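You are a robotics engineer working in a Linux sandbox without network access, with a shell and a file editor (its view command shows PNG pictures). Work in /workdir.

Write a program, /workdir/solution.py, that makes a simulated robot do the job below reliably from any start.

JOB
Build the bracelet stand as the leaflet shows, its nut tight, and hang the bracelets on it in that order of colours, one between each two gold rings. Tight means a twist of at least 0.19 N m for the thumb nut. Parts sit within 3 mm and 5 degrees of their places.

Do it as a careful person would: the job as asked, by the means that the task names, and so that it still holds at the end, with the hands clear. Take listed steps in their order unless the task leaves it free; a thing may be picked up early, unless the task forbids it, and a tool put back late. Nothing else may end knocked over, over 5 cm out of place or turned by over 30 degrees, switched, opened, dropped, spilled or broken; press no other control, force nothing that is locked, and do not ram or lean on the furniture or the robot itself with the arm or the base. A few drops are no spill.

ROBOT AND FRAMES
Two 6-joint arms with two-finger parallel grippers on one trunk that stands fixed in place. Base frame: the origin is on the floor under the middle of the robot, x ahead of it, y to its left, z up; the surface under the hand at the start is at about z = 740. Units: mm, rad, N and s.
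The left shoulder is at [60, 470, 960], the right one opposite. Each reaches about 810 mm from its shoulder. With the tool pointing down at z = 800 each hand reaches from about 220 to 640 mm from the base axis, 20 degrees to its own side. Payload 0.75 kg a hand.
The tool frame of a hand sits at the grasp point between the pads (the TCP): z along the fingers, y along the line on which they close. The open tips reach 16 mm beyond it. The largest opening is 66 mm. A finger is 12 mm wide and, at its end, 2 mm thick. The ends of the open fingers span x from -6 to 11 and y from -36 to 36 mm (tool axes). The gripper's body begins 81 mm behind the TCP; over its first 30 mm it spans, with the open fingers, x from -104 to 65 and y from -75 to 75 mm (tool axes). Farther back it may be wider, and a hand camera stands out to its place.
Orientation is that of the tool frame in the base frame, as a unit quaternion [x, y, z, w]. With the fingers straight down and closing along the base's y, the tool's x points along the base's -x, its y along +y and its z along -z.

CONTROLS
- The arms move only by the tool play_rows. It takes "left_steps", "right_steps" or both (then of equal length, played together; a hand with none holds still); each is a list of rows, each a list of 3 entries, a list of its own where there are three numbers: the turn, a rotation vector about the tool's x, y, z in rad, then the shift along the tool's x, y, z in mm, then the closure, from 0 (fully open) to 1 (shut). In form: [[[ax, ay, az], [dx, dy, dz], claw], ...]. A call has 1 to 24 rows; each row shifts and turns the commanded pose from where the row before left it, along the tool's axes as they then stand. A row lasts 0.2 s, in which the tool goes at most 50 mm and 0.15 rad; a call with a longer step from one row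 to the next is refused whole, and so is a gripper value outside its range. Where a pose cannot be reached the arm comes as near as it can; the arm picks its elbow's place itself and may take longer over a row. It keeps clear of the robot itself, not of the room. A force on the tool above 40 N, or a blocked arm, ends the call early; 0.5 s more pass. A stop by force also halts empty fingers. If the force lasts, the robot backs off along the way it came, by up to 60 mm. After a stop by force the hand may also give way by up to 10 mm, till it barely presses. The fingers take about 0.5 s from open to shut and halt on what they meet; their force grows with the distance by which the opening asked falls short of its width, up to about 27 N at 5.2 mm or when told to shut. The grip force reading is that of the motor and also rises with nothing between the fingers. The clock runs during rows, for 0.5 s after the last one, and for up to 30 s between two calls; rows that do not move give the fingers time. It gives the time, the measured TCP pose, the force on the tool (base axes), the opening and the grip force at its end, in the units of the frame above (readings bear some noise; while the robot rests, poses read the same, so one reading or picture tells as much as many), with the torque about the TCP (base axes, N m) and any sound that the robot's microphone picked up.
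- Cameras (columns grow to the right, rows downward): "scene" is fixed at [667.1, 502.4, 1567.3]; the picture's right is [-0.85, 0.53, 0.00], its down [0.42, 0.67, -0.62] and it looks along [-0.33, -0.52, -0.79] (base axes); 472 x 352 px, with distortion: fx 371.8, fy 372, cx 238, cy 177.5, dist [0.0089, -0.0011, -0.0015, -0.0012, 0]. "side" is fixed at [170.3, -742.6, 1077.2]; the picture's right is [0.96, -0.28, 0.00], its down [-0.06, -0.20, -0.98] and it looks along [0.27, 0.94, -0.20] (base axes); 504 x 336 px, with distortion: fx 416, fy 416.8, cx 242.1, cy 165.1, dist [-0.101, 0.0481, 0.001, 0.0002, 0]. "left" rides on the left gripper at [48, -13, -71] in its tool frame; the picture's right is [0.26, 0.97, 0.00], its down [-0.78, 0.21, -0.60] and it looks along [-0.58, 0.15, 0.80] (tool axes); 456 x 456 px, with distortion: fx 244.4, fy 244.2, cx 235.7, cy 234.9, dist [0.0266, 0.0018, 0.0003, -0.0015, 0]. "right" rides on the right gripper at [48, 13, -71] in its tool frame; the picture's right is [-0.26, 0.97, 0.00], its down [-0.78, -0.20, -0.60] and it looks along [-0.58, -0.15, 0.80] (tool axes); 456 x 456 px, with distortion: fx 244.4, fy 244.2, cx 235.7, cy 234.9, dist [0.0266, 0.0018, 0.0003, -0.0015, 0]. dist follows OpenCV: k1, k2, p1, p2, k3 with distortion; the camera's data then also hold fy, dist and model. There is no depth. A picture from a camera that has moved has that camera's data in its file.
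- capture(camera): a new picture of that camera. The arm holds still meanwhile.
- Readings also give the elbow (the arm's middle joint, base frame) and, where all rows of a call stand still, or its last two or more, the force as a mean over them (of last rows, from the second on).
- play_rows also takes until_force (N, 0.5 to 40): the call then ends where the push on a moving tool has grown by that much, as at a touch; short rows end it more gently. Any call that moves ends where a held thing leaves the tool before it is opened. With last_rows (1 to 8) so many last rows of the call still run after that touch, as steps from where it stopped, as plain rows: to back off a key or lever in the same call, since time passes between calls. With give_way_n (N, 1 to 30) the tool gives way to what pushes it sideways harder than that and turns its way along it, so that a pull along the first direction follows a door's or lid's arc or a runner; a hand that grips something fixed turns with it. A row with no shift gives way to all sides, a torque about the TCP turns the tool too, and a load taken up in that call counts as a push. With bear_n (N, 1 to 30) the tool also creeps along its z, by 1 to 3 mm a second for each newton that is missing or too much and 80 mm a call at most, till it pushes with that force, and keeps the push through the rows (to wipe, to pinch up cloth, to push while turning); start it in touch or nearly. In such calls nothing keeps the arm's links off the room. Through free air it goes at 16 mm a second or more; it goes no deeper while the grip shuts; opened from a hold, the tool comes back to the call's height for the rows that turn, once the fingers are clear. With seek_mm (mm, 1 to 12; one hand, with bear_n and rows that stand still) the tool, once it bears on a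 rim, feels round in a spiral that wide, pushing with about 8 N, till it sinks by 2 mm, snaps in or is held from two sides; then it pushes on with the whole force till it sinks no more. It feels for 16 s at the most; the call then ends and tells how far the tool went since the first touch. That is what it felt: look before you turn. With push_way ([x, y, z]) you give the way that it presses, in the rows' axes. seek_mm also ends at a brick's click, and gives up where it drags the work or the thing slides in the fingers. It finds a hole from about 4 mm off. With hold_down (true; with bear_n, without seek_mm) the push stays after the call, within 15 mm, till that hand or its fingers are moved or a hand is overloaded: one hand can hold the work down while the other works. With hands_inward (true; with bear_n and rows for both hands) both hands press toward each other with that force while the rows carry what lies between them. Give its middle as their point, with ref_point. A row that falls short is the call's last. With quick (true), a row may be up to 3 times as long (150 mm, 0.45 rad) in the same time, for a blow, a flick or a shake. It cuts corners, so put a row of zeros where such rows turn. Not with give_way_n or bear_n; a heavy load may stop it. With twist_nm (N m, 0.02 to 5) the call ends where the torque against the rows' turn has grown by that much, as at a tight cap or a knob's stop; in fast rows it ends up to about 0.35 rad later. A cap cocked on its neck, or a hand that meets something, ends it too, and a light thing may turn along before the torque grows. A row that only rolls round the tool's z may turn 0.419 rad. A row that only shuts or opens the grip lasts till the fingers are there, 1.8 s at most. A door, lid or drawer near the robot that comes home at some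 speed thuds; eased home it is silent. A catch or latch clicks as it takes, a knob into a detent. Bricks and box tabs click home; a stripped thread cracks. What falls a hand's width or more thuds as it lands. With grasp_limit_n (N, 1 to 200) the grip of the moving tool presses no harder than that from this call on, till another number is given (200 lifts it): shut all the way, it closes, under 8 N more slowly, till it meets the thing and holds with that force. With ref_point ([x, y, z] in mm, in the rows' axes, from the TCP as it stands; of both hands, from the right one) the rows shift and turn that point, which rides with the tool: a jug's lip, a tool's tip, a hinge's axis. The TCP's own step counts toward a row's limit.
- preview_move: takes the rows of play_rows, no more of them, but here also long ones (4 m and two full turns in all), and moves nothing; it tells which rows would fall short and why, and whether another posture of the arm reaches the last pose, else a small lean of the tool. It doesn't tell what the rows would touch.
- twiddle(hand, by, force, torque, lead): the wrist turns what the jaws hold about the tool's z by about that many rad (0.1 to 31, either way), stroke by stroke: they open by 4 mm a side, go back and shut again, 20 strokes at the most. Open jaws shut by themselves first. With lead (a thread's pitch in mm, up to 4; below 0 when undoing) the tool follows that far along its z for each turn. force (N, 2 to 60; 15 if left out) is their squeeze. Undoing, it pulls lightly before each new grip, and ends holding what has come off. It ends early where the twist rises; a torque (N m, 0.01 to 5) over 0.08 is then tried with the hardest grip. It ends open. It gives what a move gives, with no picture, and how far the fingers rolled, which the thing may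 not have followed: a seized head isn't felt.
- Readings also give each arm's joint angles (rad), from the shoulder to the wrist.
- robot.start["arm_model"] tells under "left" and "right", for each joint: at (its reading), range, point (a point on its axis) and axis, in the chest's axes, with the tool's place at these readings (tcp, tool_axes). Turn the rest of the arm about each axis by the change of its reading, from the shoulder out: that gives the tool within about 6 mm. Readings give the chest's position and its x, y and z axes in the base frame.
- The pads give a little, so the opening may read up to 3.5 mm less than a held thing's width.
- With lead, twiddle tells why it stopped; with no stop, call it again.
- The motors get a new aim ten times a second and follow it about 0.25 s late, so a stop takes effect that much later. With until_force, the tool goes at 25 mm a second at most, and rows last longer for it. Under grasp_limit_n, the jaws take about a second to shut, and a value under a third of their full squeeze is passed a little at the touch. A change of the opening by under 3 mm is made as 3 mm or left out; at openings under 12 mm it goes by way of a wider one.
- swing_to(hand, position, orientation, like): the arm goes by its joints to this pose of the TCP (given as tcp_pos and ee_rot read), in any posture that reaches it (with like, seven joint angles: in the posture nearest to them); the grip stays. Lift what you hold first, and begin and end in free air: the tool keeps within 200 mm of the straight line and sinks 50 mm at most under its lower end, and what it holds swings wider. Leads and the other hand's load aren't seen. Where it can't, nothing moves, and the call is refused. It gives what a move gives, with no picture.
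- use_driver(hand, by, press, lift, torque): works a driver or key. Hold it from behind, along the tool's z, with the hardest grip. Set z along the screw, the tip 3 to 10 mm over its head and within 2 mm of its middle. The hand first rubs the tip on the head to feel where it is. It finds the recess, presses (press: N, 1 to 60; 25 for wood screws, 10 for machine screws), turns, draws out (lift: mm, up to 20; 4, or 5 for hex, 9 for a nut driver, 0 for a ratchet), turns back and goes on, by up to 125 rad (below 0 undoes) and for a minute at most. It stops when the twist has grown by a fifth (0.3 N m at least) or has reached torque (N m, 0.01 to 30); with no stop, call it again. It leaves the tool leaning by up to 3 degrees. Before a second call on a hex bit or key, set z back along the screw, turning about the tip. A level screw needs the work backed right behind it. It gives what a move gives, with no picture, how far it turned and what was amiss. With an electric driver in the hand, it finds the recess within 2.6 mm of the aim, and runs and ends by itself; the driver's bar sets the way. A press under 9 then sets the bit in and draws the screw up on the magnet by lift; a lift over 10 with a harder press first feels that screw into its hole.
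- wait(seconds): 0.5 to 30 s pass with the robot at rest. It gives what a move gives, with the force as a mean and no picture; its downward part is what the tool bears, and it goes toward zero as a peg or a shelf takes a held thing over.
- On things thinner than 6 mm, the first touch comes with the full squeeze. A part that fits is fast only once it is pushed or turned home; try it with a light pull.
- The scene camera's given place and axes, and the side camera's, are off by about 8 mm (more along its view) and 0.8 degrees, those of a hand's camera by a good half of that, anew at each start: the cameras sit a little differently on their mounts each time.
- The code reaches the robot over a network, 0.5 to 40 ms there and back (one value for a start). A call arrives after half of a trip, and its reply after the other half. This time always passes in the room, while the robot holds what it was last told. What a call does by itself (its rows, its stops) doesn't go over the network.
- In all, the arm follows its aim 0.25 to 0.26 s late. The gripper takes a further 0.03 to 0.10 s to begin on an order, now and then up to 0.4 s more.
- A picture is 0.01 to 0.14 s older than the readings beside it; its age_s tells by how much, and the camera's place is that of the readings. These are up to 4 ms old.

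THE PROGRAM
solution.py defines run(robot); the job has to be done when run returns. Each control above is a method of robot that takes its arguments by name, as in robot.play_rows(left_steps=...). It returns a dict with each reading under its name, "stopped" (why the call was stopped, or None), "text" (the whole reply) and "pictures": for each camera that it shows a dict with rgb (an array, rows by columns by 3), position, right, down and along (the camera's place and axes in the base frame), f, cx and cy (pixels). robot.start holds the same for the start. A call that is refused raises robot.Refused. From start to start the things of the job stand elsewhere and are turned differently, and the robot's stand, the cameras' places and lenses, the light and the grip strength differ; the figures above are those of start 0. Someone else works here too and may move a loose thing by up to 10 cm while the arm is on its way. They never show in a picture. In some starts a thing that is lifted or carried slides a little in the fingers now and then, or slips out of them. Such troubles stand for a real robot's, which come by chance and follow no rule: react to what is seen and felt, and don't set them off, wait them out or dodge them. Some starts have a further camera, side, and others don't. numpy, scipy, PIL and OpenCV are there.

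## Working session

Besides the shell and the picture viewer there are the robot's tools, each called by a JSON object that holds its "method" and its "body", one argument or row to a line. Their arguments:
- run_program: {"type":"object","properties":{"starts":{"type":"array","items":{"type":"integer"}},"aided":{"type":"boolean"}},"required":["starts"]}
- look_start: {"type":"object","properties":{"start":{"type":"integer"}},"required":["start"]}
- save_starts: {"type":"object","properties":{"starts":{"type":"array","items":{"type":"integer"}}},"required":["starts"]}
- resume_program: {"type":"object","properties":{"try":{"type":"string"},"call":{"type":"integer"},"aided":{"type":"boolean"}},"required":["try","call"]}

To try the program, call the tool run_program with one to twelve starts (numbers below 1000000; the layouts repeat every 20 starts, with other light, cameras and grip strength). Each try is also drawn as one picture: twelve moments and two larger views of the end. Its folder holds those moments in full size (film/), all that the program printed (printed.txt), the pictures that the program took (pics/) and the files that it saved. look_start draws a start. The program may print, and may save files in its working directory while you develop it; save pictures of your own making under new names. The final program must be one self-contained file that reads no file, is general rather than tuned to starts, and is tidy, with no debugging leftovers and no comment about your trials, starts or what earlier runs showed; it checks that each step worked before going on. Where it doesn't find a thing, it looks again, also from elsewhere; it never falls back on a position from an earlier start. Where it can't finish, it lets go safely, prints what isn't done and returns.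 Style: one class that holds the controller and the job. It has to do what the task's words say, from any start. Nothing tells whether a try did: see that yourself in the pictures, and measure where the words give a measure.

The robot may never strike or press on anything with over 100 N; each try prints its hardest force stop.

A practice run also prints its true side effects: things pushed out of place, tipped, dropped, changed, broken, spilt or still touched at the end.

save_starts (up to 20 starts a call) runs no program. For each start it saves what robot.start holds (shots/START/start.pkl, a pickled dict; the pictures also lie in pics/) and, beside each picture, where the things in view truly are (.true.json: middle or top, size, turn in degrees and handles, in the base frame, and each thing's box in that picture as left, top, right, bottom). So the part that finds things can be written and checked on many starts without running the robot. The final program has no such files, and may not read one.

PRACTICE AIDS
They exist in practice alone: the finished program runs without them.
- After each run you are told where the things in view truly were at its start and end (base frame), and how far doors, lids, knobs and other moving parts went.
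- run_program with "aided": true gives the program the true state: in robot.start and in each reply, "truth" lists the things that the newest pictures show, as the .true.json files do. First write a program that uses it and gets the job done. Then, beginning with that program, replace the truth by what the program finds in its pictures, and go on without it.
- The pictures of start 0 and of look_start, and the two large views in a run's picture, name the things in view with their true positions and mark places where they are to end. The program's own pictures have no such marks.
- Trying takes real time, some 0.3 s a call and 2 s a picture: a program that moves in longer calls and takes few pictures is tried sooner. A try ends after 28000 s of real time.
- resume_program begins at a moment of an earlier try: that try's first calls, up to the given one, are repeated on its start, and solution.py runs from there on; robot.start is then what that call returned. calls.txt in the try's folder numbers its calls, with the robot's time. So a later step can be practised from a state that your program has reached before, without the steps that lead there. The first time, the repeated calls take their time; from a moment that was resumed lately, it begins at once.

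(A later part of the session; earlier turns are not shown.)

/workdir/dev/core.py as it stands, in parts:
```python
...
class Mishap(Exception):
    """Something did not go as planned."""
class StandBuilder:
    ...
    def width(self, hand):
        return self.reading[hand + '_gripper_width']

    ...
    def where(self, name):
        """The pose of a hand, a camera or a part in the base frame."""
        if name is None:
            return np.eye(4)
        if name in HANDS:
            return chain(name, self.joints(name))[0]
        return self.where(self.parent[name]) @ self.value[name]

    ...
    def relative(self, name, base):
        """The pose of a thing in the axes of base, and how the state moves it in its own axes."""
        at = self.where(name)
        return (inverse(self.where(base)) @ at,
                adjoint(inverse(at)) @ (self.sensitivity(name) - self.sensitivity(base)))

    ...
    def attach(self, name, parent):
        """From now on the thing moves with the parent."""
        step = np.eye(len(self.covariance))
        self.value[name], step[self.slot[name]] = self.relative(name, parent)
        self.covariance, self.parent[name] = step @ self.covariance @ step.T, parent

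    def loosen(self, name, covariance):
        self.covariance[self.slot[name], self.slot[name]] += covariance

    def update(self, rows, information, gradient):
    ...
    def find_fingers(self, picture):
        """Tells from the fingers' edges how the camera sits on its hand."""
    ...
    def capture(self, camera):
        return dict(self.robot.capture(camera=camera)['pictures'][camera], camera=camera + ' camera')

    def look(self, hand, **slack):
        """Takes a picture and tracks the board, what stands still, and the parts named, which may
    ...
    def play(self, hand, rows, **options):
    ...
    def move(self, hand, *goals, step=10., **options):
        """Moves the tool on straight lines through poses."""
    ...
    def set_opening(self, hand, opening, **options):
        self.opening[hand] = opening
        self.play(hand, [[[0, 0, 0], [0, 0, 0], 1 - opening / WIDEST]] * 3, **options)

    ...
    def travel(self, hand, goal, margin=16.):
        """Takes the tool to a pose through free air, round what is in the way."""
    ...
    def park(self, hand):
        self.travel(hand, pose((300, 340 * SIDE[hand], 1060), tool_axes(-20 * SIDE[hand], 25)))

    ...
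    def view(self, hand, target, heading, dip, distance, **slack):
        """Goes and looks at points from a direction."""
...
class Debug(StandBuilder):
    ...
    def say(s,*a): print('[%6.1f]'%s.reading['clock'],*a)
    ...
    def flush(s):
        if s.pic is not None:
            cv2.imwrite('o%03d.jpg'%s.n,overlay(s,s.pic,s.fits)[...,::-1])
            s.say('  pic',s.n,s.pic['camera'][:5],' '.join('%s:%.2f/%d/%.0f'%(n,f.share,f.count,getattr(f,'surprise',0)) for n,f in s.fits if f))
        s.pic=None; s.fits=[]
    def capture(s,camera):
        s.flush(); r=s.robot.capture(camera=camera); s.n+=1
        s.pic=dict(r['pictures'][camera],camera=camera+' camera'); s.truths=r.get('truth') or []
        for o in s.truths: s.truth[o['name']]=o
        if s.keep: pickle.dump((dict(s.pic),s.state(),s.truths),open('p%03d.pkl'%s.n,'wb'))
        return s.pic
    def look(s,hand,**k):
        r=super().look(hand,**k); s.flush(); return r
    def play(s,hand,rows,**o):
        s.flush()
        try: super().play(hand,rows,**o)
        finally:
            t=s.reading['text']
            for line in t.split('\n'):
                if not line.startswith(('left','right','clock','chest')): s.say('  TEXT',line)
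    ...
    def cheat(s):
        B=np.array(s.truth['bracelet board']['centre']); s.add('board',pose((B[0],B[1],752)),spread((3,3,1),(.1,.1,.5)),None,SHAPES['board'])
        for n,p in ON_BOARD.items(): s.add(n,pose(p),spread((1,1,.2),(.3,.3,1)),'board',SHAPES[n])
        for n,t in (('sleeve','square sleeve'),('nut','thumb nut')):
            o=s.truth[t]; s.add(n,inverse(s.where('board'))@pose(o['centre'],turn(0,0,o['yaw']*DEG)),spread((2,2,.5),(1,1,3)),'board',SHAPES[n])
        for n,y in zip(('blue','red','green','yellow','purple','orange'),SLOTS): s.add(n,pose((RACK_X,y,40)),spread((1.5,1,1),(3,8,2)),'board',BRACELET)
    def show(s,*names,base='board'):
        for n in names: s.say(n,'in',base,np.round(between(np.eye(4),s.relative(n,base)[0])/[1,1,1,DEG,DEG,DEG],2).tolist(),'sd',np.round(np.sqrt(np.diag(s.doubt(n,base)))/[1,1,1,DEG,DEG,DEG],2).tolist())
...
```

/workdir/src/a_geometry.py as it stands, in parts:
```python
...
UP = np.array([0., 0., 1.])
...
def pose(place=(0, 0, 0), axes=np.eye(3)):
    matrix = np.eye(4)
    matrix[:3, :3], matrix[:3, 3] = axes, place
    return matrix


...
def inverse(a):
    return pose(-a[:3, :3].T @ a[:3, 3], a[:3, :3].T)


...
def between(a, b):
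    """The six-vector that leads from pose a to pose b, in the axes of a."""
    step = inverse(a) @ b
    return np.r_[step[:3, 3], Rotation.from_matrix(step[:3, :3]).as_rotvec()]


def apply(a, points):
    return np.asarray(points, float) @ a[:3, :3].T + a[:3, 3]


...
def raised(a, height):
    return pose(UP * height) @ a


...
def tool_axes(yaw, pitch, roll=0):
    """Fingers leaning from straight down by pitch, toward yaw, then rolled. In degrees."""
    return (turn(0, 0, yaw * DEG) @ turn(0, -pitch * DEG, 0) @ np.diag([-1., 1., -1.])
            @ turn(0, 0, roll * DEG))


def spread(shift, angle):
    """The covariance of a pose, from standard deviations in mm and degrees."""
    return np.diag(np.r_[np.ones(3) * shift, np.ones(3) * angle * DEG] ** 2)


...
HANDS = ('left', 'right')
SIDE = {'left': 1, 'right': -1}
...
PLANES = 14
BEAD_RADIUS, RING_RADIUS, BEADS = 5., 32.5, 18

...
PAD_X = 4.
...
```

```bash
cd /workdir; cat src/c_core.py
```

```text
# ---------------------------------------------------------------- the job

# How far each joint rests from its aim (mrad): a steady part and its growth with the weight's
# torque, then the play that friction leaves to either side, and its growth.
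JOINT_LAG = np.array([(0, 0, 2.2, 0), (-9, 2.2, 2.9, 1.4), (-1, 0, 3, 1.0),
                      (0, 0, 2.2, 0), (1, 0, 2.7, 0), (0, 0, 2, 0)]) / 1000
NEUTRAL = np.array([0, 0, 0, 0, 0.6, 0])
SWAY = np.diag([1.2e-3, 1.2e-3, 1.5e-3, 2.5e-3, 2.5e-3, 2.5e-3]) ** 2


class Mishap(Exception):
    """Something did not go as planned."""


class StandBuilder:
    """Holds the controller and the job."""

    def __init__(self, robot):
        self.robot, self.reading = robot, robot.start
        self.random = np.random.default_rng(1)
        self.value, self.parent, self.slot, self.shapes = {}, {}, {}, {}
        self.covariance = np.zeros((0, 0))
        self.aim, self.opening, self.lag, self.lag_doubt = {}, {}, {}, {}
        for hand in HANDS:
            self.aim[hand], self.opening[hand] = self.read_pose(hand), WIDEST
            self.lag[hand] = JOINT_LAG.copy()
            self.lag_doubt[hand] = np.tile(np.diag([3e-3, 5e-4, 1e-3, 3e-4]) ** 2, (6, 1, 1))
            self.add(hand + ' zero', np.zeros(6), np.diag(np.array([1.5, 1.5, 1.5, 3, 2.5, 2.5]) * DEG) ** 2)
            self.add(hand + ' sag', np.zeros(6), np.diag(np.array([.01, .2, .3, 1, 1, 1]) * DEG) ** 2)
            self.add(hand + ' sway', np.zeros(6), SWAY)
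            mount = inverse(self.read_pose(hand)) @ camera_pose(robot.start['pictures'][hand])
            self.add(hand + ' camera', mount, spread(4.5, 0.35), hand)

    # ------------------------------------------------------------ where things are
    # One Kalman filter holds the errors of both arms' joints, the cameras' mounts and the pose of
    # every part, each in the axes of what carries it.

    def add(self, name, value, covariance, parent=None, thing=None):
        if name not in self.slot:
            self.slot[name] = slice(len(self.covariance), len(self.covariance) + 6)
            self.covariance = np.pad(self.covariance, (0, 6))
        slot = self.slot[name]
        self.covariance[slot], self.covariance[:, slot] = 0, 0
        self.covariance[slot, slot] = covariance
        self.value[name], self.parent[name] = value, parent
        if thing:
            self.shapes[name] = thing

    def read_pose(self, hand):
        return pose(self.reading[hand + '_tcp_pos'],
                    Rotation.from_quat(self.reading[hand + '_ee_rot']).as_matrix())

    def read_joints(self, hand):
        return np.delete(self.reading[hand + '_joint angles'], 2) * JOINT_SIGNS[hand]

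    def width(self, hand):
        return self.reading[hand + '_gripper_width']

    def joint_error(self, hand, q):
        return (self.value[hand + ' zero'] + self.value[hand + ' sway']
                + self.value[hand + ' sag'] * weight_torques(hand, q))

    def joints(self, hand):
        """The true joint angles, as far as they are known."""
        q = self.read_joints(hand)
        return q + self.joint_error(hand, q)

    def where(self, name):
        """The pose of a hand, a camera or a part in the base frame."""
        if name is None:
            return np.eye(4)
        if name in HANDS:
            return chain(name, self.joints(name))[0]
        return self.where(self.parent[name]) @ self.value[name]

    def sensitivity(self, name):
        """How the state moves a thing, as twists in the base frame."""
        if name in self.parent:
            twists = self.sensitivity(self.parent[name])
            twists[:, self.slot[name]] += adjoint(self.where(name))
            return twists
        twists = np.zeros((6, len(self.covariance)))
        if name in HANDS:
            q = self.joints(name)
            _, axes, points = chain(name, q)
            screws = np.c_[np.cross(points, axes), axes].T
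            twists[:, self.slot[name + ' zero']] = twists[:, self.slot[name + ' sway']] = screws
            twists[:, self.slot[name + ' sag']] = screws * weight_torques(name, q)
        return twists

    def relative(self, name, base):
        """The pose of a thing in the axes of base, and how the state moves it in its own axes."""
        at = self.where(name)
        return (inverse(self.where(base)) @ at,
                adjoint(inverse(at)) @ (self.sensitivity(name) - self.sensitivity(base)))

    def doubt(self, name, base):
        rows = self.relative(name, base)[1]
        return rows @ self.covariance @ rows.T

    def attach(self, name, parent):
        """From now on the thing moves with the parent."""
        step = np.eye(len(self.covariance))
        self.value[name], step[self.slot[name]] = self.relative(name, parent)
        self.covariance, self.parent[name] = step @ self.covariance @ step.T, parent

    def loosen(self, name, covariance):
        self.covariance[self.slot[name], self.slot[name]] += covariance

    def update(self, rows, information, gradient):
        shared = self.covariance @ rows.T
        gain = shared @ np.linalg.inv(np.eye(6) + information @ rows @ shared)
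        self.covariance -= gain @ information @ shared.T
        self.covariance = (self.covariance + self.covariance.T) / 2
        change = gain @ gradient
        for name, slot in self.slot.items():
            value = self.value[name]
            self.value[name] = value + change[slot] if value.ndim == 1 else value @ motion(change[slot])

    def declare(self, name, base, at, covariance):
        """Takes in that a thing must be at a pose in the axes of base."""
        now, rows = self.relative(name, base)
        information = np.linalg.inv(covariance)
        self.update(rows, information, information @ between(now, at))

    def held(self, hand):
        return [name for name in self.shapes if self.parent[name] == hand]

    def arm(self, hand, q=None, opening=None):
        """The shapes of an arm with their poses: two fingers, the palm, the forearm."""
        tool, axes, points = chain(hand, self.joints(hand) if q is None else q)
        half = (self.width(hand) if opening is None else opening) / 2
        forearm = pose(points[2], np.c_[np.cross(axes[2], axes[3]), axes[2], axes[3]])
        return [(FINGERS[sign], tool @ pose((0, sign * half, 0))) for sign in (1, -1)] + [
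            (PALMS[hand], tool), (LINK, forearm)]

    # ------------------------------------------------------------ seeing

    def screen(self, name, camera):
        """The solids that may hide a thing from a camera, grown a little where they are others."""
        placed = [(thing, self.where(other), -0.35 if other == name else 0.3)
                  for other, thing in self.shapes.items()]
        for hand in HANDS:
            own = hand == self.parent[camera]
            placed += [(thing, at, 0.7 if own else 2.) for thing, at in self.arm(hand)[:2 if own else 4]]
        return gather(placed)

    def visible_contour(self, picture, name, at, solids):
        """The contour points of a thing that the picture shows, if its pose in the camera is at."""
        points, tangents, line = contour(picture, self.shapes[name], inverse(at)[:3, 3], 5)
        keep = np.flatnonzero(in_view(picture, apply(at, points)))
        camera = self.where(picture['camera'])
        own = inverse(at) @ inverse(camera)
        keep = keep[~hidden(camera[:3, 3], apply(inverse(own), points[keep]), solids)]
        return points[keep], tangents[keep], line[keep]

    def fit(self, picture, name, slack):
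        """Fits a thing to a picture, allowing for it to have moved by the slack."""
        camera = picture['camera']
        prior, rows = self.relative(name, camera)
        covariance = rows @ self.covariance @ rows.T + slack + spread(0.1, 0.05)
        solids = self.screen(name, camera)
        points, tangents, line = self.visible_contour(picture, name, prior, solids)
        if len(points) < 15:
            return None
        fits = []
        some = self.random.permutation(len(points))[:250]
        rough = rough_fits(picture, prior, covariance, points[some], tangents[some], self.random)
        for start in (prior, rough):
            own = self.value[name]
            self.value[name] = own @ inverse(prior) @ start
            seen = self.visible_contour(picture, name, start, self.screen(name, camera))
            self.value[name] = own
            if len(seen[0]) >= 15:
                fits.append(fine_fit(picture, start, prior, covariance, *seen))
        return max(fits, key=lambda fit: fit.share - 0.03 * (fit is not fits[0]))

    def track(self, picture, name, slack=np.zeros((6, 6))):
        """Corrects the estimate by what a picture shows of a thing. Tells whether it was found,
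        or None where it is not in view."""
        fit = self.fit(picture, name, slack)
        self.note_fit(picture, name, fit)
        if fit is None:
            return None
        if fit.share < 0.42:
            return False
        rows = self.relative(name, picture['camera'])[1]
        covariance = rows @ self.covariance @ rows.T
        surprise = self.surprise(fit, covariance) - self.surprise(fit, covariance + slack)
        fit.surprise = surprise
        if surprise > 12:
            self.loosen(name, slack)
        self.update(rows, fit.information, fit.gradient)
        return True

    @staticmethod
    def surprise(fit, covariance):
        """Twice the negative log likelihood of a fit under a prior, but for a constant."""
        blend = np.eye(6) + fit.information @ covariance
        return np.linalg.slogdet(blend)[1] - fit.gradient @ covariance @ np.linalg.solve(blend, fit.gradient)

    def note_fit(self, picture, name, fit):
        pass

    def find_fingers(self, picture):
        """Tells from the fingers' edges how the camera sits on its hand."""
        hand = self.parent[picture['camera']]
        prior, rows = self.relative(hand, picture['camera'])
        covariance = rows @ self.covariance @ rows.T
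        thing = SimpleNamespace(rods=[], beads=[], edges=np.concatenate(
            [FINGERS[sign].edges + (0, sign * self.width(hand) / 2, 0) for sign in (1, -1)]))
        points, tangents, line = contour(picture, thing, inverse(prior)[:3, 3], 6)
        keep = in_view(picture, apply(prior, points), 20)
        points, tangents, line = points[keep], tangents[keep], line[keep]
        fits = [fine_fit(picture, rough_fits(picture, prior, covariance, points, tangents, self.random),
                         prior, covariance, points, tangents, line) for _ in range(3)]
        fit = max(fits, key=lambda fit: fit.share)
        self.note_fit(picture, 'fingers', fit)
        if fit.share > 0.6:
            self.update(rows, fit.information / 2, fit.gradient / 2)
        return fit.share > 0.6

    def capture(self, camera):
        return dict(self.robot.capture(camera=camera)['pictures'][camera], camera=camera + ' camera')

    def look(self, hand, **slack):
        """Takes a picture and tracks the board, what stands still, and the parts named, which may
        have moved by their slack. Tells for each whether it was found."""
        picture = self.capture(hand)
        for name in ('board', 'foot'):
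            if name not in slack:
                self.track(picture, name)
        return {name: self.track(picture, name, slack[name]) for name in slack}

    # ------------------------------------------------------------ moving

    def play(self, hand, rows, **options):
        before = self.read_joints(hand)
        self.reading = self.robot.play_rows(**{hand + '_steps': rows}, **options)
        kept = 0.95 * np.exp(-norm(self.read_joints(hand) - before) / 0.5)
        slot = self.slot[hand + ' sway']
        self.value[hand + ' sway'] *= kept
        self.covariance[slot] *= kept
        self.covariance[:, slot] *= kept
        self.loosen(hand + ' sway', SWAY * (1 - kept ** 2))
        self.loosen(hand + ' zero', SWAY * (1 - kept ** 2) * 0.02)
        if self.reading['stopped']:
            self.aim[hand] = self.read_pose(hand)
            raise Mishap(self.reading['stopped'])

    def lag_terms(self, hand, q, way):
        torque = weight_torques(hand, q)
        return np.c_[np.ones(6), torque, -way, -way * abs(torque)]

    def follow(self, hand, path, free=True, **options):
        """Leads an arm along a path of true joint angles, aiming past the joints' sag and play.

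        After a move in free air, it learns from where the arm came to rest."""
        q = start = self.read_joints(hand)
        aimed = joint_angles(hand, self.aim[hand], q)
        steady, back = ((self.lag_terms(hand, q, np.full(6, way)) * self.lag[hand]).sum(1) for way in (0, -1))
        way = np.zeros(6) if aimed is None else np.clip((steady + aimed - q) / (back - steady), -1, 1)
        rows, closure, aim = [], 1 - self.opening[hand] / WIDEST, self.aim[hand]
        for true in path:
            last, q = q, true - self.joint_error(hand, true)
            way = np.clip(way + (q - last) / 0.0015, -1, 1)
            terms = self.lag_terms(hand, q, way)
            aimed = q - (terms * self.lag[hand]).sum(1)
            goal = chain(hand, aimed)[0]
            step = between(aim, goal)
            for left in range(int(max(norm(step[:3]) / 48, norm(step[3:]) / 0.145)) + 1, 0, -1):
                step = between(aim, goal) / left
                rows.append([step[3:].round(4).tolist(), step[:3].round(1).tolist(), closure])
                aim = aim @ motion(rows[-1][1] + rows[-1][0])
        rows += [[[0, 0, 0], [0, 0, 0], closure]] * 2
        for first in range(0, len(rows), 24):
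            self.play(hand, rows[first:first + 24], **options)
        self.aim[hand] = aim
        error = self.read_joints(hand) - q
        if free and abs(error).max() < 0.06:
            self.learn_lag(hand, terms, error, abs(way) == 1, norm(q - start))
        return error

    def learn_lag(self, hand, terms, error, slid, distance):
        doubt = self.lag_doubt[hand]
        doubt[:, 0, 0] += 0.003 ** 2 * min(distance, 1) + 0.0004 ** 2
        shared = np.einsum('jab,jb->ja', doubt, terms)
        gain = shared * (slid / ((shared * terms).sum(1) + 0.0022 ** 2))[:, None]
        self.lag[hand] += gain * error[:, None]
        doubt -= gain[:, :, None] * shared[:, None, :]

    @staticmethod
    def eased(steps):
        """Shares of a way that start and end gently, none more than 1 / steps from the last."""
        count = int(np.ceil(steps * 1.3)) + 1
        speed = np.minimum(np.sin(np.pi * (np.arange(count) + 0.5) / count), 0.6)
        return np.cumsum(speed) / speed.sum()

    def straight(self, hand, start, goal, q, step=10.):
        """The joint path on which the tool goes straight from one pose to another, or None."""
        way, path = between(start, goal), []
        for share in self.eased(max(norm(way[:3]), 250 * norm(way[3:])) / step):
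            last, q = q, joint_angles(hand, start @ motion(way * share), q)
            if q is None or abs(q - last).max() > 0.5:
                return None
            path.append(q)
        return path

    def move(self, hand, *goals, step=10., **options):
        """Moves the tool on straight lines through poses."""
        path, start = [self.joints(hand)], self.where(hand)
        for goal in goals:
            leg = self.straight(hand, start, goal, path[-1], step)
            if leg is None:
                raise Mishap('a place is out of reach')
            path, start = path + leg, goal
        return self.follow(hand, path[1:], **options)

    def set_opening(self, hand, opening, **options):
        self.opening[hand] = opening
        self.play(hand, [[[0, 0, 0], [0, 0, 0], 1 - opening / WIDEST]] * 3, **options)

    def obstacles(self, hand, but=()):
        """The solids that an arm and its load have to keep clear of."""
        placed = [(thing, self.where(name), 0) for name, thing in self.shapes.items()
                  if self.parent[name] != hand and name not in but]
        if OTHER[hand] not in but:
            placed += [(thing, at, 3) for thing, at in self.arm(OTHER[hand])]
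        return gather(placed + [(SURROUNDINGS, self.where('board'), 0)])

    def room(self, hand, q, solids, opening=None, loaded=True):
        """How far an arm at the joint angles q keeps from the solids."""
        parts = self.arm(hand, q, opening)
        if loaded:
            parts += [(self.shapes[name], parts[2][1] @ self.value[name]) for name in self.held(hand)]
        clouds = [apply(at, thing.points) for thing, at in parts]
        return min(min(gap(points, solids) for points in clouds), clouds[2][:, 0].min() - 130)

    def posture(self, hand, tool):
        return joint_angles(hand, tool, NEUTRAL)

    def travel(self, hand, goal, margin=16.):
        """Takes the tool to a pose through free air, round what is in the way."""
        solids, start = self.obstacles(hand), self.where(hand)
        nodes = [self.joints(hand), self.posture(hand, goal)]
        if nodes[1] is None:
            raise Mishap('a place is out of reach')
        rooms = [self.room(hand, q, solids) for q in nodes]
        stops = [raised(end @ pose((0, 0, -back)), up) for end in (start, goal)
                 for back, up in ((50, 0), (0, 50), (70, 70), (160, 40), (60, 160), (160, 160))]
        stops += [pose((x, y * SIDE[hand], z), tool_axes(-20 * SIDE[hand], 35)) for x, y, z in
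                  ((330, 330, 1080), (350, 160, 1090), (480, 280, 1080), (300, 200, 950))]
        nodes += [q for q in (self.posture(hand, stop) for stop in stops) if q is not None]
        lengths = norm((np.array(nodes)[:, None] - nodes) * (600, 600, 450, 100, 200, 80), axis=2)
        costs, checked = lengths + 60, set()

        def clear(a, b):
            for share in self.random.permutation(np.linspace(0, 1, int(lengths[a, b] / 18) + 2)):
                ends = [rooms[k] - 2 + 0.1 * lengths[a, b] * far
                        for k, far in ((a, share), (b, 1 - share)) if k < 2]
                if self.room(hand, nodes[a] + share * (nodes[b] - nodes[a]), solids) < min([margin] + ends):
                    return False
            return True

        while True:
            previous = dijkstra(costs, indices=1, return_predecessors=True)[1]
            if previous[0] < 0:
                raise Mishap('there is no free way')
            legs = [(0, previous[0])]
            while legs[-1][1] != 1:
                legs.append((legs[-1][1], previous[legs[-1][1]]))
            blocked = next((leg for leg in legs if leg not in checked and not clear(*leg)), None)
            if blocked is None:
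                break
            checked.update(legs[:legs.index(blocked)])
            costs[blocked] = costs[blocked[::-1]] = np.inf
        self.follow(hand, [nodes[a] + share * (nodes[b] - nodes[a]) for a, b in legs
                           for share in self.eased(lengths[a, b] / 38)])

    def park(self, hand):
        self.travel(hand, pose((300, 340 * SIDE[hand], 1060), tool_axes(-20 * SIDE[hand], 25)))

    def viewpoint(self, hand, target, heading, dip, distance, but=()):
        """A free tool pose from which the hand's camera sees the target points, if there is one.

        The line of sight should run toward heading and down by dip, in degrees."""
        solids, mount = self.obstacles(hand), self.value[hand + ' camera']
        screen = [(thing, self.where(name), -1.) for name, thing in self.shapes.items() if name not in but]
        screen += [(thing, at, 0) for thing, at in self.arm(OTHER[hand])]
        picture, centre = self.robot.start['pictures'][hand], np.mean(target, axis=0)
        options = product((0, -12, 12, -25, 25, -45, 45), (0, 10, -10, 22), (1, 1.25, 1.6), (14, 24, 46, 58),
                          (0, -20, 20))
        for dh, dd, far, off, sideways in sorted(options, key=lambda o: (
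                abs(o[0]) + abs(o[1]) + 50 * o[2] + abs(o[4]) / 2 + abs(o[3] - 16) / 8)):
            sight = tool_axes(heading + dh, 90 - dip - dd)
            axes = sight @ turn(-sideways * DEG, 0, 0) @ turn(0, off * DEG, 0)
            eye = centre - sight[:, 2] * distance * far
            tool = pose(eye - axes @ mount[:3, 3], axes)
            q = self.posture(hand, tool)
            if q is None or abs(q[4]) < 0.15 or stretch(hand, tool) > 596 \
                    or not in_view(picture, apply(inverse(tool @ mount), target), 25).all():
                continue
            fingers = [(thing, at, 3) for thing, at in self.arm(hand, q)[:2]]
            if not hidden(eye, target, gather(screen + fingers)).any() and self.room(hand, q, solids) > 18:
                return tool
        return None

    def view(self, hand, target, heading, dip, distance, **slack):
        """Goes and looks at points from a direction."""
        tool = self.viewpoint(hand, np.reshape(target, (-1, 3)), heading, dip, distance, but=slack)
        if tool is None:
            return dict.fromkeys(slack)
        self.travel(hand, tool)
        return self.look(hand, **slack)
```

```bash
cd /workdir; cat dev/debug.py; cat dev/b.sh; cat dev/f2.py
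```

```text
# ---- development only
import pickle, time, traceback, os
np.set_printoptions(linewidth=200,suppress=True,precision=1)
def overlay(b,picture,fits):
    im=picture['rgb'].copy(); im=cv2.resize(im,None,fx=2,fy=2,interpolation=cv2.INTER_CUBIC); y=14
    for name,fit in fits:
        if name!='fingers' and name in b.shapes:
            at=b.relative(name,picture['camera'])[0]
            P=b.visible_contour(picture,name,at,b.screen(name,picture['camera']))[0]
            for u in project(picture,apply(at,P))*2+.5: cv2.circle(im,(int(round(u[0])),int(round(u[1]))),1,(0,255,0) if fit and fit.share>.42 else (255,0,0),-1)
        if fit: cv2.putText(im,'%s %.2f n%d s%.0f'%(name,fit.share,fit.count,getattr(fit,'surprise',0)),(4,y),0,.55,(255,255,0),1); y+=18
    return im
class Debug(StandBuilder):
    def __init__(s,robot):
        s.n=0; s.fits=[]; s.pic=None; s.truth={}; s.moves=[]; s.t0=time.process_time(); s.keep=True
        super().__init__(robot)
        for o in robot.start.get('truth',[]): s.truth[o['name']]=o
    def say(s,*a): print('[%6.1f]'%s.reading['clock'],*a)
    def note_fit(s,picture,name,fit): s.fits.append((name,fit))
    def state(s): return pickle.dumps({k:v for k,v in s.__dict__.items() if k not in('robot','fits','pic','moves','shapes','reading')}|{'names':list(s.shapes),'reading':{k:v for k,v in s.reading.items() if k!='pictures'}})
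    def flush(s):
        if s.pic is not None:
            cv2.imwrite('o%03d.jpg'%s.n,overlay(s,s.pic,s.fits)[...,::-1])
            s.say('  pic',s.n,s.pic['camera'][:5],' '.join('%s:%.2f/%d/%.0f'%(n,f.share,f.count,getattr(f,'surprise',0)) for n,f in s.fits if f))
        s.pic=None; s.fits=[]
    def capture(s,camera):
        s.flush(); r=s.robot.capture(camera=camera); s.n+=1
        s.pic=dict(r['pictures'][camera],camera=camera+' camera'); s.truths=r.get('truth') or []
        for o in s.truths: s.truth[o['name']]=o
        if s.keep: pickle.dump((dict(s.pic),s.state(),s.truths),open('p%03d.pkl'%s.n,'wb'))
        return s.pic
    def look(s,hand,**k):
        r=super().look(hand,**k); s.flush(); return r
    def play(s,hand,rows,**o):
        s.flush()
        try: super().play(hand,rows,**o)
        finally:
            t=s.reading['text']
            for line in t.split('\n'):
                if not line.startswith(('left','right','clock','chest')): s.say('  TEXT',line)
    def follow(s,hand,path,**o):
        e=super().follow(hand,path,**o); q=s.read_joints(hand); d=chain(hand,q)[0][:3,3]-chain(hand,q-e)[0][:3,3]
        s.moves.append((hand,q,e,o)); s.say('  move',hand[0],len(path),s.where(hand)[:3,3].round(),'e',(e*1000).round(),d,'F',s.reading[hand+'_force']); return e
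    def cheat(s):
        B=np.array(s.truth['bracelet board']['centre']); s.add('board',pose((B[0],B[1],752)),spread((3,3,1),(.1,.1,.5)),None,SHAPES['board'])
        for n,p in ON_BOARD.items(): s.add(n,pose(p),spread((1,1,.2),(.3,.3,1)),'board',SHAPES[n])
        for n,t in (('sleeve','square sleeve'),('nut','thumb nut')):
            o=s.truth[t]; s.add(n,inverse(s.where('board'))@pose(o['centre'],turn(0,0,o['yaw']*DEG)),spread((2,2,.5),(1,1,3)),'board',SHAPES[n])
        for n,y in zip(('blue','red','green','yellow','purple','orange'),SLOTS): s.add(n,pose((RACK_X,y,40)),spread((1.5,1,1),(3,8,2)),'board',BRACELET)
    def show(s,*names,base='board'):
        for n in names: s.say(n,'in',base,np.round(between(np.eye(4),s.relative(n,base)[0])/[1,1,1,DEG,DEG,DEG],2).tolist(),'sd',np.round(np.sqrt(np.diag(s.doubt(n,base)))/[1,1,1,DEG,DEG,DEG],2).tolist())
def restore(path,cls=None):
    pic,state,truth=pickle.load(open(path,'rb')); d=pickle.loads(state); b=object.__new__(cls or Debug); b.__dict__.update(d)
    b.shapes={n:SHAPES.get(n,BRACELET) for n in d['names']}; b.fits=[]; b.pic=None; b.truths=truth
    return b,pic
#!/bin/sh
# b.sh experiment.py : builds solution.py from the sources, the debug class and an experiment
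cd /workdir
cat src/a_*.py src/b_*.py src/c_*.py $(ls src/[d-y]_*.py 2>/dev/null) dev/debug.py > dev/core.py
[ -n "$1" ] && cat dev/core.py dev/$1 > solution.py
exit 0
from core import *
import vis0,fit0,sys
for run in sys.argv[1:]:
    st,Q=vis0.load(run)
    b=Debug(SimpleNamespace(start=st)); b.keep=False
    for p in Q:
        for o in p['truth'] or []: b.truth[o['name']]=o
    b.cheat()
    for h in HANDS: b.find_fingers(dict(st['pictures'][h],camera=h+' camera'))
    print([(n,round(f.share,2)) for n,f in b.fits]); ims=[]; t0=time.time(); S={}
    for i,p in enumerate(Q):
        h=p['h']; b.robot.play_rows=lambda **k:p['read']; b.fits=[]; StandBuilder.play(b,h,[]); pic=dict(p,camera=h+' camera'); 
        for n in b.shapes: b.track(pic,n)
        for n,f in b.fits:
            if f: S.setdefault(n,[]).append(f.share)
        if i%4==0: print(i,h,' '.join('%s:%.2f/%d'%(n,f.share,f.count) for n,f in b.fits if f),(b.value[h+' sway']*1000).round())
        ims.append(overlay(b,pic,b.fits))
    print('time per picture',(time.time()-t0)/len(Q))
    b.show('board',base=None); b.show(*[n for n in b.shapes if n!='board'])
    for h in HANDS: print(h,(b.value[h+' zero']/DEG).round(2).tolist(),(b.value[h+' sag']/DEG).round(2).tolist())
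    for n in S: print(n,np.percentile(S[n],[5,25,50,75]).round(2).tolist())
fit0.sheet([ims[i] for i in (2,3,9,40)],2)
```

View /workdir/start0/pics/000_scene.png

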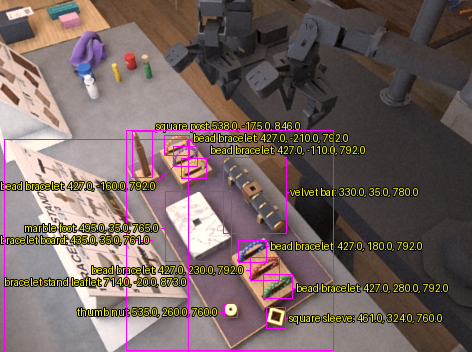

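```bash
cd /workdir; cat dev/x2.py | head -60; cat dev/vis0.py | head -40; grep -n "def sheet" -A12 dev/fit0.py; cat dev/mont.py; cat shots/0/pics/000_scene.true.json | head -60; ls runs/012_start3 | head -20
```

```text
CAM={'left':(np.array([48,-13,-71.]),np.array([[0.26,0.97,0],[-0.78,0.21,-0.6],[-0.58,0.15,0.8]]).T),
     'right':(np.array([48,13,-71.]),np.array([[-0.26,0.97,0],[-0.78,-0.2,-0.6],[-0.58,-0.15,0.8]]).T)}
def hull():
    P=[]
    for z in (16,0,-20,-40,-60):
        for y in (-1,0,1):
            for x in (-8,12): P.append([x,y*(36+(16-z)*0.3),z])
    for z in (-81,-111,-150):
        for x in np.linspace(-104,65,7):
            for y in np.linspace(-75,75,6): P.append([x,y,z])
    for z in (-180,-200,-230):
        for x in (-40,0,40):
            for y in (-40,0,40): P.append([x,y,z])
    P.append([60,0,-60]);
    return np.array(P,float)
HULL=hull()
def clear(h,q,B,lx):
    p,R=fk(h,q); P=HULL@R.T+p
    if P[:,2].min()<845: return False
    post=B+[103,-210]
    if np.any((np.hypot(*(P[:,:2]-post).T)<45)&(P[:,2]<965)): return False
    if np.any((P[:,2]<1030)&(P[:,0]>lx+(P[:,2]-740)*0.42-25)): return False
    if np.any(P[:,0]<170): return False
    return True
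class X2(X):
    def __init__(s,robot):
        super().__init__(robot)
        s.qc={h:ik(h,*s.cmd[h],q6(h,s.last)) for h in s.cmd}
    def jrows(s,h,q,step=35,astep=0.12):
        q0=s.qc[h]; n=1
        while True:
            T=[fk(h,q0+(q-q0)*i/n) for i in range(n+1)]
            rows=[[logr(a[1].T@b[1]).tolist(),(a[1].T@(b[0]-a[0])).tolist(),s.grip[h]] for a,b in zip(T,T[1:])]
            if max(max(np.linalg.norm(r[0])/astep,np.linalg.norm(r[1])/step) for r in rows)<=1 and np.abs(q-q0).max()/n<0.2:
                p,R=s.cmd[h]; rows=[]
                for pb,Rb in T[1:]:
                    w=np.round(logr(R.T@Rb),4); d=np.round(R.T@(pb-p),1); p=p+R@d; R=R@rotv(w); rows.append([w.tolist(),d.tolist(),s.grip[h]])
                s.cmd[h]=(p,R); return rows
            n+=1
    def jgo(s,h,q,hold=0,step=35,astep=0.12,quiet=False,**kw):
        rows=s.jrows(h,q,step,astep)+[[[0,0,0],[0,0,0],s.grip[h]]]*hold
        for i in range(0,len(rows),24):
            r=s.r.play_rows(**{h+'_steps':rows[i:i+24]},**kw)
            if r['stopped']: print('STOPPED',r['stopped']); break
        r['hand']=h; r['qc']=q.copy(); r['q_from']=s.qc[h].copy(); s.rec(r,'jgo')
        s.qc[h]=q.copy()
        pm,Rm=s.pose(h)
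        if not quiet: print(h,np.round(s.cmd[h][0]),'dq',np.round((q6(h,r)-q)*1000),'err',np.round(pm-s.cmd[h][0],1),'F',r[h+'_force'],'t',r['clock'])
        return r
import numpy as np, cv2, pickle
from scipy.spatial.transform import Rotation as Rot
from scipy import ndimage as ndi
from kin import *
def T_(R=np.eye(3),p=(0,0,0)):
    T=np.eye(4); T[:3,:3]=R; T[:3,3]=p; return T
def inv(T): return T_(T[:3,:3].T,-T[:3,:3].T@T[:3,3])
def ex(v): return T_(Rot.from_rotvec(v[3:]).as_matrix(),v[:3])
def lg(T): return np.r_[T[:3,3],Rot.from_matrix(T[:3,:3]).as_rotvec()]
def ap(T,P): return np.asarray(P)@T[:3,:3].T+T[:3,3]
def camT(p):
    R=np.array([p['right'],p['down'],p['along']]).T; U,_,V=np.linalg.svd(R); return T_(U@V,p['position'])
def proj(p,Pc):
    z=np.maximum(Pc[...,2],1e-3); x=Pc[...,0]/z; y=Pc[...,1]/z; k1,k2,p1,p2,k3=p['dist']; r=np.minimum(x*x+y*y,4)
    s=1+r*(k1+r*(k2+r*k3))
    return np.stack([p['f']*(x*s+2*p1*x*y+p2*(r+2*x*x))+p['cx'],p['fy']*(y*s+p1*(r+2*y*y)+2*p2*x*y)+p['cy']],-1)
def ray(p,uv):
    K=np.array([[p['f'],0,p['cx']],[0,p['fy'],p['cy']],[0,0,1]])
    n=cv2.undistortPoints(np.array(uv,float).reshape(-1,1,2),K,np.array(p['dist'],float)).reshape(-1,2)
    return np.c_[n,np.ones(len(n))]
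def load(run):
    st,log=pickle.load(open(f'/workdir/runs/{run}/log.pkl','rb')); last=st; out=[]; lastq={}
    for t,r in log:
        if 'left_tcp_pos' in r: last=r
        if t.startswith('cap'):
            h=t.split()[1]; p=dict(r['pictures'][h]); p['h']=h; p['read']=last; p['truth']=r.get('truth'); p['tag']=t
            if h in SH: p['tool']=T_(Rot.from_quat(last[h+'_ee_rot']).as_matrix(),last[h+'_tcp_pos']); p['open']=last[h+'_gripper_width']
            out.append(p)
    return st,out
def grid(img,box,k,out=None,step=10):
    x0,y0,x1,y1=box; im=cv2.resize(img[y0:y1,x0:x1],None,fx=k,fy=k,interpolation=cv2.INTER_CUBIC).copy()
    for x in range(-(-x0//step)*step,x1,step):
        u=int((x-x0+.5)*k); cv2.line(im,(u,0),(u,8),(0,255,255),1); 
        if x%(2*step)==0: cv2.putText(im,str(x),(u-10,20),0,.35,(0,255,255),1)
        for y in range(-(-y0//step)*step,y1,step): im[min(int((y-y0+.5)*k),im.shape[0]-1),min(u,im.shape[1]-1)]=(0,255,255)
    for y in range(-(-y0//step)*step,y1,step):
        v=int((y-y0+.5)*k); cv2.line(im,(0,v),(8,v),(0,255,255),1)
        if y%(2*step)==0: cv2.putText(im,str(y),(10,v+4),0,.35,(0,255,255),1)
    if out: cv2.imwrite(out,im[...,::-1])
    return im
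112:def sheet(ims,cols,out='/workdir/v/a.png'):
113-    while len(ims)%cols: ims.append(ims[0]*0)
114-    cv2.imwrite(out,np.vstack([np.hstack(ims[i:i+cols]) for i in range(0,len(ims),cols)])[...,::-1])
115-SIG=[5,5,5,.04,.04,.04]
import sys,glob
from PIL import Image, ImageDraw
def mont(fs,out,cols=4,size=456,rot=0):
    rows=(len(fs)+cols-1)//cols
    M=Image.new('RGB',(size*cols,size*rows))
    for i,f in enumerate(fs):
        im=Image.open(f).convert('RGB').rotate(rot); k=size/max(im.size); im=im.resize((int(im.size[0]*k),int(im.size[1]*k)),Image.LANCZOS)
        ImageDraw.Draw(im).text((3,3),f.split('/')[-1],fill=(255,255,0))
        M.paste(im,((i%cols)*size,(i//cols)*size))
    M.save(out)
if __name__=='__main__':
    fs=[f for f in sorted(glob.glob(sys.argv[1])) if '000_' not in f]
    a,b=int(sys.argv[2]),int(sys.argv[3])
    mont(fs[a:b],'/workdir/v/a.png',int(sys.argv[4]) if len(sys.argv)>4 else 4,int(sys.argv[5]) if len(sys.argv)>5 else 456)
{"time_s": 0.0, "things": [{"name": "square post", "centre": [538.0, -175.0, 846.0], "size": [18.0, 18.0, 185.0], "yaw": -90.0, "tilt": 0, "foot_top_z": [754.0, 939.0], "box": [132, 131, 152, 177]}, {"name": "square sleeve", "centre": [461.0, 324.0, 760.0], "size": [32.0, 32.0, 16.0], "yaw": 131.0, "tilt": 0, "foot_top_z": [752.0, 768.0], "box": [266, 307, 285, 328]}, {"name": "velvet bar", "centre": [330.0, 35.0, 780.0], "size": [260.0, 40.0, 40.0], "yaw": -90.0, "tilt": 0, "foot_top_z": [760.0, 800.0], "box": [223, 157, 286, 233]}, {"name": "bead bracelet", "centre": [427.0, 230.0, 792.0], "size": [75.0, 75.0, 10.0], "yaw": -171.0, "tilt": 90, "foot_top_z": [754.0, 829.0], "box": [250, 257, 279, 280]}, {"name": "bead bracelet", "centre": [427.0, -210.0, 792.0], "size": [75.0, 75.0, 10.0], "yaw": -171.0, "tilt": 90, "foot_top_z":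 [754.0, 829.0], "box": [164, 135, 189, 155]}, {"name": "bead bracelet", "centre": [427.0, -110.0, 792.0], "size": [75.0, 75.0, 10.0], "yaw": -171.0, "tilt": 90, "foot_top_z": [754.0, 829.0], "box": [181, 158, 206, 178]}, {"name": "bead bracelet", "centre": [427.0, 280.0, 792.0], "size": [75.0, 75.0, 10.0], "yaw": -171.0, "tilt": 90, "foot_top_z": [754.0, 829.0], "box": [263, 274, 292, 298]}, {"name": "bead bracelet", "centre": [427.0, 180.0, 792.0], "size": [75.0, 75.0, 10.0], "yaw": -171.0, "tilt": 90, "foot_top_z": [754.0, 829.0], "box": [238, 240, 266, 262]}, {"name": "bead bracelet", "centre": [427.0, -160.0, 792.0], "size": [75.0, 75.0, 10.0], "yaw": -171.0, "tilt": 90, "foot_top_z": [754.0, 829.0], "box": [173, 146, 197, 166]}, {"name": "thumb nut", "centre": [535.0, 260.0, 760.0], "size": [27.0, 26.0, 16.0], "yaw": 90.0, "tilt": 0, "foot_top_z": [752.0, 768.0], "box": [224, 303, 237, 317]}, {"name": "bracelet board", "centre": [435.0, 35.0, 761.0], "size": [580.0, 280.0, 42.0], "yaw": -90.0, "tilt": 0, "foot_top_z": [740.0, 782.0], "box": [126, 130, 333, 350]}, {"name": "marble foot", "centre": [495.0, 35.0, 765.0], "size": [160.0, 100.0, 26.0], "yaw": -90.0, "tilt": 0, "foot_top_z": [752.0, 778.0], "box": [165, 191, 231, 261]}, {"name": "bracelet stand leaflet", "centre": [714.0, -20.0, 873.0], "size": [420.0, 193.0, 265.0], "yaw": -85.0, "tilt": 0, "foot_top_z": [740.0, 1005.0], "box": [4, 139, 188, 355]}]}calls.txt
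film
film.png
log.pkl
pics
printed.txt
solution.py
```

```bash
cd /workdir; sed -i 's/^BEAD_RADIUS, RING_RADIUS, BEADS = 5., 32.5, 18/BEAD_RADIUS, RING_RADIUS, BEADS = 4.8, 32.7, 20/' src/a_geometry.py
cat > src/d_hands.py <<'EOF'

    # ------------------------------------------------------------ taking and placing

    def pin(self, name, base, point, normal, level=0., doubt=0.3):
        """Takes in that a point of a part lies on a plane, whose normal and level are in the axes of base."""
        at, rows = self.relative(name, base)
        normal_in_part = at[:3, :3].T @ normal
        row = np.r_[normal_in_part, np.cross(point, normal_in_part)] / doubt
        self.update(rows, np.outer(row, row), row * (level - apply(at, point) @ normal) / doubt)

    def tool_for(self, name, at):
        """The tool pose that brings a held part to a pose."""
        return at @ inverse(self.value[name])

    def reach(self, hand, name, grip, opening, slack, back=(0, 0, -1)):
        """Brings the open fingers round a part; grip is the tool's pose in the part's axes."""
        def ready(distance):
            return self.where(name) @ grip @ pose(np.multiply(back, distance))

        self.set_opening(hand, opening)
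        self.travel(hand, ready(55))
        if self.look(hand, **{name: slack})[name] is False:
            raise Mishap(f'the {name} is not where it was')
        self.move(hand, ready(55), ready(26))
        self.look(hand, **{name: slack / 9})
        self.move(hand, ready(20), ready(0), step=5)
        for _ in range(3):
            self.look(hand, **{name: slack / 25})
            if norm(between(self.where(hand), ready(0))[:3]) < 1.5:
                break
            self.move(hand, ready(0), step=3)

    def grip(self, hand, name, width):
        """Shuts the fingers on a part and checks that they hold it."""
        self.attach(name, 'board')
        self.set_opening(hand, 0)
        if not width - 5 < self.width(hand) < width + 2:
            raise Mishap(f'the fingers missed the {name}')
        self.attach(name, hand)
        self.loosen(name, spread(1, 2))
EOF
cat > dev/x_post.py <<'EOF'
PINCH=np.array([PAD_X,0,12.])
def gripat(place,axes): return pose(place-axes@PINCH,axes)
def start(robot):
    b=Debug(robot)
    for h in HANDS: b.find_fingers(dict(robot.start['pictures'][h],camera=h+' camera'))
    for c in ('scene',): b.capture(c)
    b.pic=None
    b.cheat(); return b
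def run(robot):
    b=start(robot)
    try: job(b)
    except Exception: traceback.print_exc()
    b.flush(); pickle.dump(b.moves,open('moves.pkl','wb')); print('cpu',time.process_time()-b.t0)
def job(b):
    B=b.where('board')
    for h in HANDS: b.look(h)
    for h in HANDS:
        b.view(h,apply(B,[(20,100*SIDE[h],20)]),-35*SIDE[h],55,290)
        b.view(h,apply(B,[(60,30*SIDE[h],20)]),-45*SIDE[h],35,220)
        b.park(h)
    b.show('board',base=None); b.show('foot','post')
    G=gripat((0,0,62),tool_axes(45,62))
    b.reach('right','post',G,45,spread(1,1))
    b.show('post',base='right'); b.show('post')
    b.grip('right','post',25); b.say('width',b.width('right'))
    b.look('right',post=spread(1,2)); b.show('post',base='right'); b.show('post')
    b.move('right',raised(b.where('right'),45),step=5)
    b.look('right',post=spread(1,2)); b.show('post',base='right')
    hover=lambda z:b.tool_for('post',raised(b.where('foot'),z))
    b.travel('right',hover(25))
    b.look('right',post=spread(1,2)); b.show('post',base='right')
    b.view('left',apply(b.where('foot'),[(0,0,0),(0,0,80)]),-45,25,140,post=spread(.3,.5)); b.show('post',base='foot')
    for z in (8,3,3):
        b.move('right',hover(z),step=4); b.show('post',base='foot')
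        for h in HANDS: b.look(h,post=spread(.3,.5)); b.show('post',base='foot')
    way=b.where('right')[:3,:3].T@-UP
    b.play('right',[[[0,0,0],[0,0,0],1]]*3,bear_n=6,seek_mm=3,push_way=way.round(3).tolist()); b.show('post',base='foot')
    b.say(b.reading['text'])
    for h in HANDS: b.look(h,post=spread(1,2)); b.show('post',base='foot')
    b.set_opening('right',45)
    b.say(b.reading['text'])
    b.attach('post','foot')
    for h in HANDS: b.look(h,post=spread(2,2)); b.show('post',base='foot')
EOF
dev/b.sh x_post.py
```

```text
(no output)
```

{"method": "run_program", "body": {
  "starts": [3],
  "aided": true
}}

```text
start 3: the program ran to its end; ended at 60 s after 36 calls; force stops 0; side effects: tbar post is still touched; picture: runs/013_start3/film.png
truly, at the start (base frame, mm): square post middle [538.0, -175.0, 846.0], turned -90.0 degrees; square sleeve middle [521.0, 312.0, 760.0], turned 178.0 degrees; velvet bar middle [330.0, 35.0, 780.0], turned -90.0 degrees; bead bracelet middle [427.0, 230.0, 792.0], turned -172.0 degrees; bead bracelet middle [427.0, -210.0, 792.0], turned -172.0 degrees; bead bracelet middle [427.0, -110.0, 792.0], turned -172.0 degrees; bead bracelet middle [427.0, 280.0, 792.0], turned -172.0 degrees; bead bracelet middle [427.0, 180.0, 792.0], turned -172.0 degrees; bead bracelet middle [427.0, -160.0, 792.0], turned -172.0 degrees; thumb nut middle [535.0, 260.0, 760.0], turned 90.0 degrees; bracelet board middle [435.0, 35.0, 761.0], turned -90.0 degrees; marble foot middle [495.0, 35.0, 765.0], turned -90.0 degrees; bracelet stand leaflet middle [712.0, -48.0, 873.0], turned -84.0 degrees
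truly, at the end (base frame, mm): square post middle [493.0, 31.0, 857.0], turned -90.0 degrees; square sleeve middle [521.0, 312.0, 760.0], turned 178.0 degrees; velvet bar middle [330.0, 35.0, 780.0], turned -90.0 degrees; bead bracelet middle [427.0, 230.0, 792.0], turned 91.0 degrees; bead bracelet middle [427.0, -210.0, 792.0], turned 91.0 degrees; bead bracelet middle [427.0, -110.0, 792.0], turned 91.0 degrees; bead bracelet middle [427.0, 280.0, 792.0], turned 91.0 degrees; bead bracelet middle [427.0, 180.0, 792.0], turned 91.0 degrees; bead bracelet middle [427.0, -160.0, 792.0], turned 91.0 degrees; thumb nut middle [535.0, 260.0, 760.0], turned 90.0 degrees; marble foot middle [495.0, 35.0, 765.0], turned -90.0 degrees; bracelet board middle [435.0, 35.0, 761.0], turned -90.0 degrees; bracelet stand leaflet middle [712.0, -48.0, 873.0], turned -84.0 degrees
.3 0.1] F [-0.6, -1.4, 2.5]
[  50.4] post in foot [0.5, 0.1, 8.05, -0.2, -0.16, 0.2] sd [0.63, 0.53, 0.84, 0.14, 0.18, 0.28]
[  50.4]   pic 13 left  board:0.81/60/0 foot:0.71/58/0 post:0.73/128/-6
[  50.4] post in foot [1.0, 0.07, 8.37, -0.07, -0.14, 0.07] sd [0.28, 0.23, 0.2, 0.11, 0.13, 0.25]
[  50.4]   pic 14 right board:0.74/19/0 foot:0.79/26/0 post:0.83/157/-6
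[  50.4] post in foot [1.38, -0.16, 8.52, -0.09, -0.18, 0.02] sd [0.17, 0.16, 0.16, 0.07, 0.1, 0.22]
[  52.3]   move r 3 [494.  27. 853.] e [-1.  0. -3.  3.  1. -6.] [ 1.2 -0.2  0.8] F [0.0, 0.5, 2.1]
[  52.3] post in foot [1.34, -0.18, 3.74, -0.05, -0.18, -0.01] sd [0.4, 0.35, 0.52, 0.1, 0.13, 0.22]
[  52.3]   pic 15 left  board:0.81/60/0 foot:0.70/54/0 post:0.72/126/-7
[  52.3] post in foot [1.52, -0.44, 3.83, -0.03, -0.17, -0.05] sd [0.22, 0.19, 0.17, 0.08, 0.1, 0.21]
[  52.3]   pic 16 right board:0.74/20/0 foot:0.78/28/0 post:0.81/154/-8
[  52.3] post in foot [1.33, -0.31, 3.7, -0.01, -0.11, -0.04] sd [0.15, 0.14, 0.13, 0.06, 0.09, 0.19]
[  53.9]   move r 2 [492.  28. 853.] e [ 1.  0. -2.  8.  1. -8.] [-0.1  0.8  0.6] F [0.1, -1.1, 0.8]
[  53.9] post in foot [-0.11, 0.82, 3.61, 0.01, -0.05, 0.02] sd [0.34, 0.3, 0.43, 0.08, 0.11, 0.2]
[  53.9]   pic 17 left  board:0.82/60/0 foot:0.72/56/0 post:0.76/135/-8
[  53.9] post in foot [0.19, 0.6, 3.7, 0.04, -0.04, -0.03] sd [0.2, 0.17, 0.16, 0.07, 0.09, 0.18]
[  53.9]   pic 18 right board:0.72/20/0 foot:0.86/30/0 post:0.82/154/-9
[  53.9] post in foot [0.06, 0.7, 3.66, 0.07, 0.02, -0.04] sd [0.14, 0.13, 0.12, 0.05, 0.08, 0.17]
[  59.5]   TEXT the right tool went since the first touch: [-3.0, -3.8, -12.5]
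[  59.5]   TEXT stopped in row 3 (right hand): it sank and bears again, or is held from two sides; the commanded pose is now the measured one
Traceback (most recent call last):
  File "solution.py", line 1019, in run
    try: job(b)
         ~~~^^^
  File "solution.py", line 1045, in job
    b.play('right',[[[0,0,0],[0,0,0],1]]*3,bear_n=6,seek_mm=3,push_way=way.round(3).tolist()); b.show('post',base='foot')
    ~~~~~~^^^^^^^^^^^^^^^^^^^^^^^^^^^^^^^^^^^^^^^^^^^^^^^^^^^^^^^^^^^^^^^^^^^^^^^^^^^^^^^^^^^
  File "solution.py", line 989, in play
    try: super().play(hand,rows,**o)
         ~~~~~~~~~~~~^^^^^^^^^^^^^^^
  File "solution.py", line 746, in play
    raise Mishap(self.reading['stopped'])
<run_path>.Mishap: stopped in row 3 (right hand): it sank and bears again, or is held from two sides; the commanded pose is now the measured one
cpu 4.991360605
```

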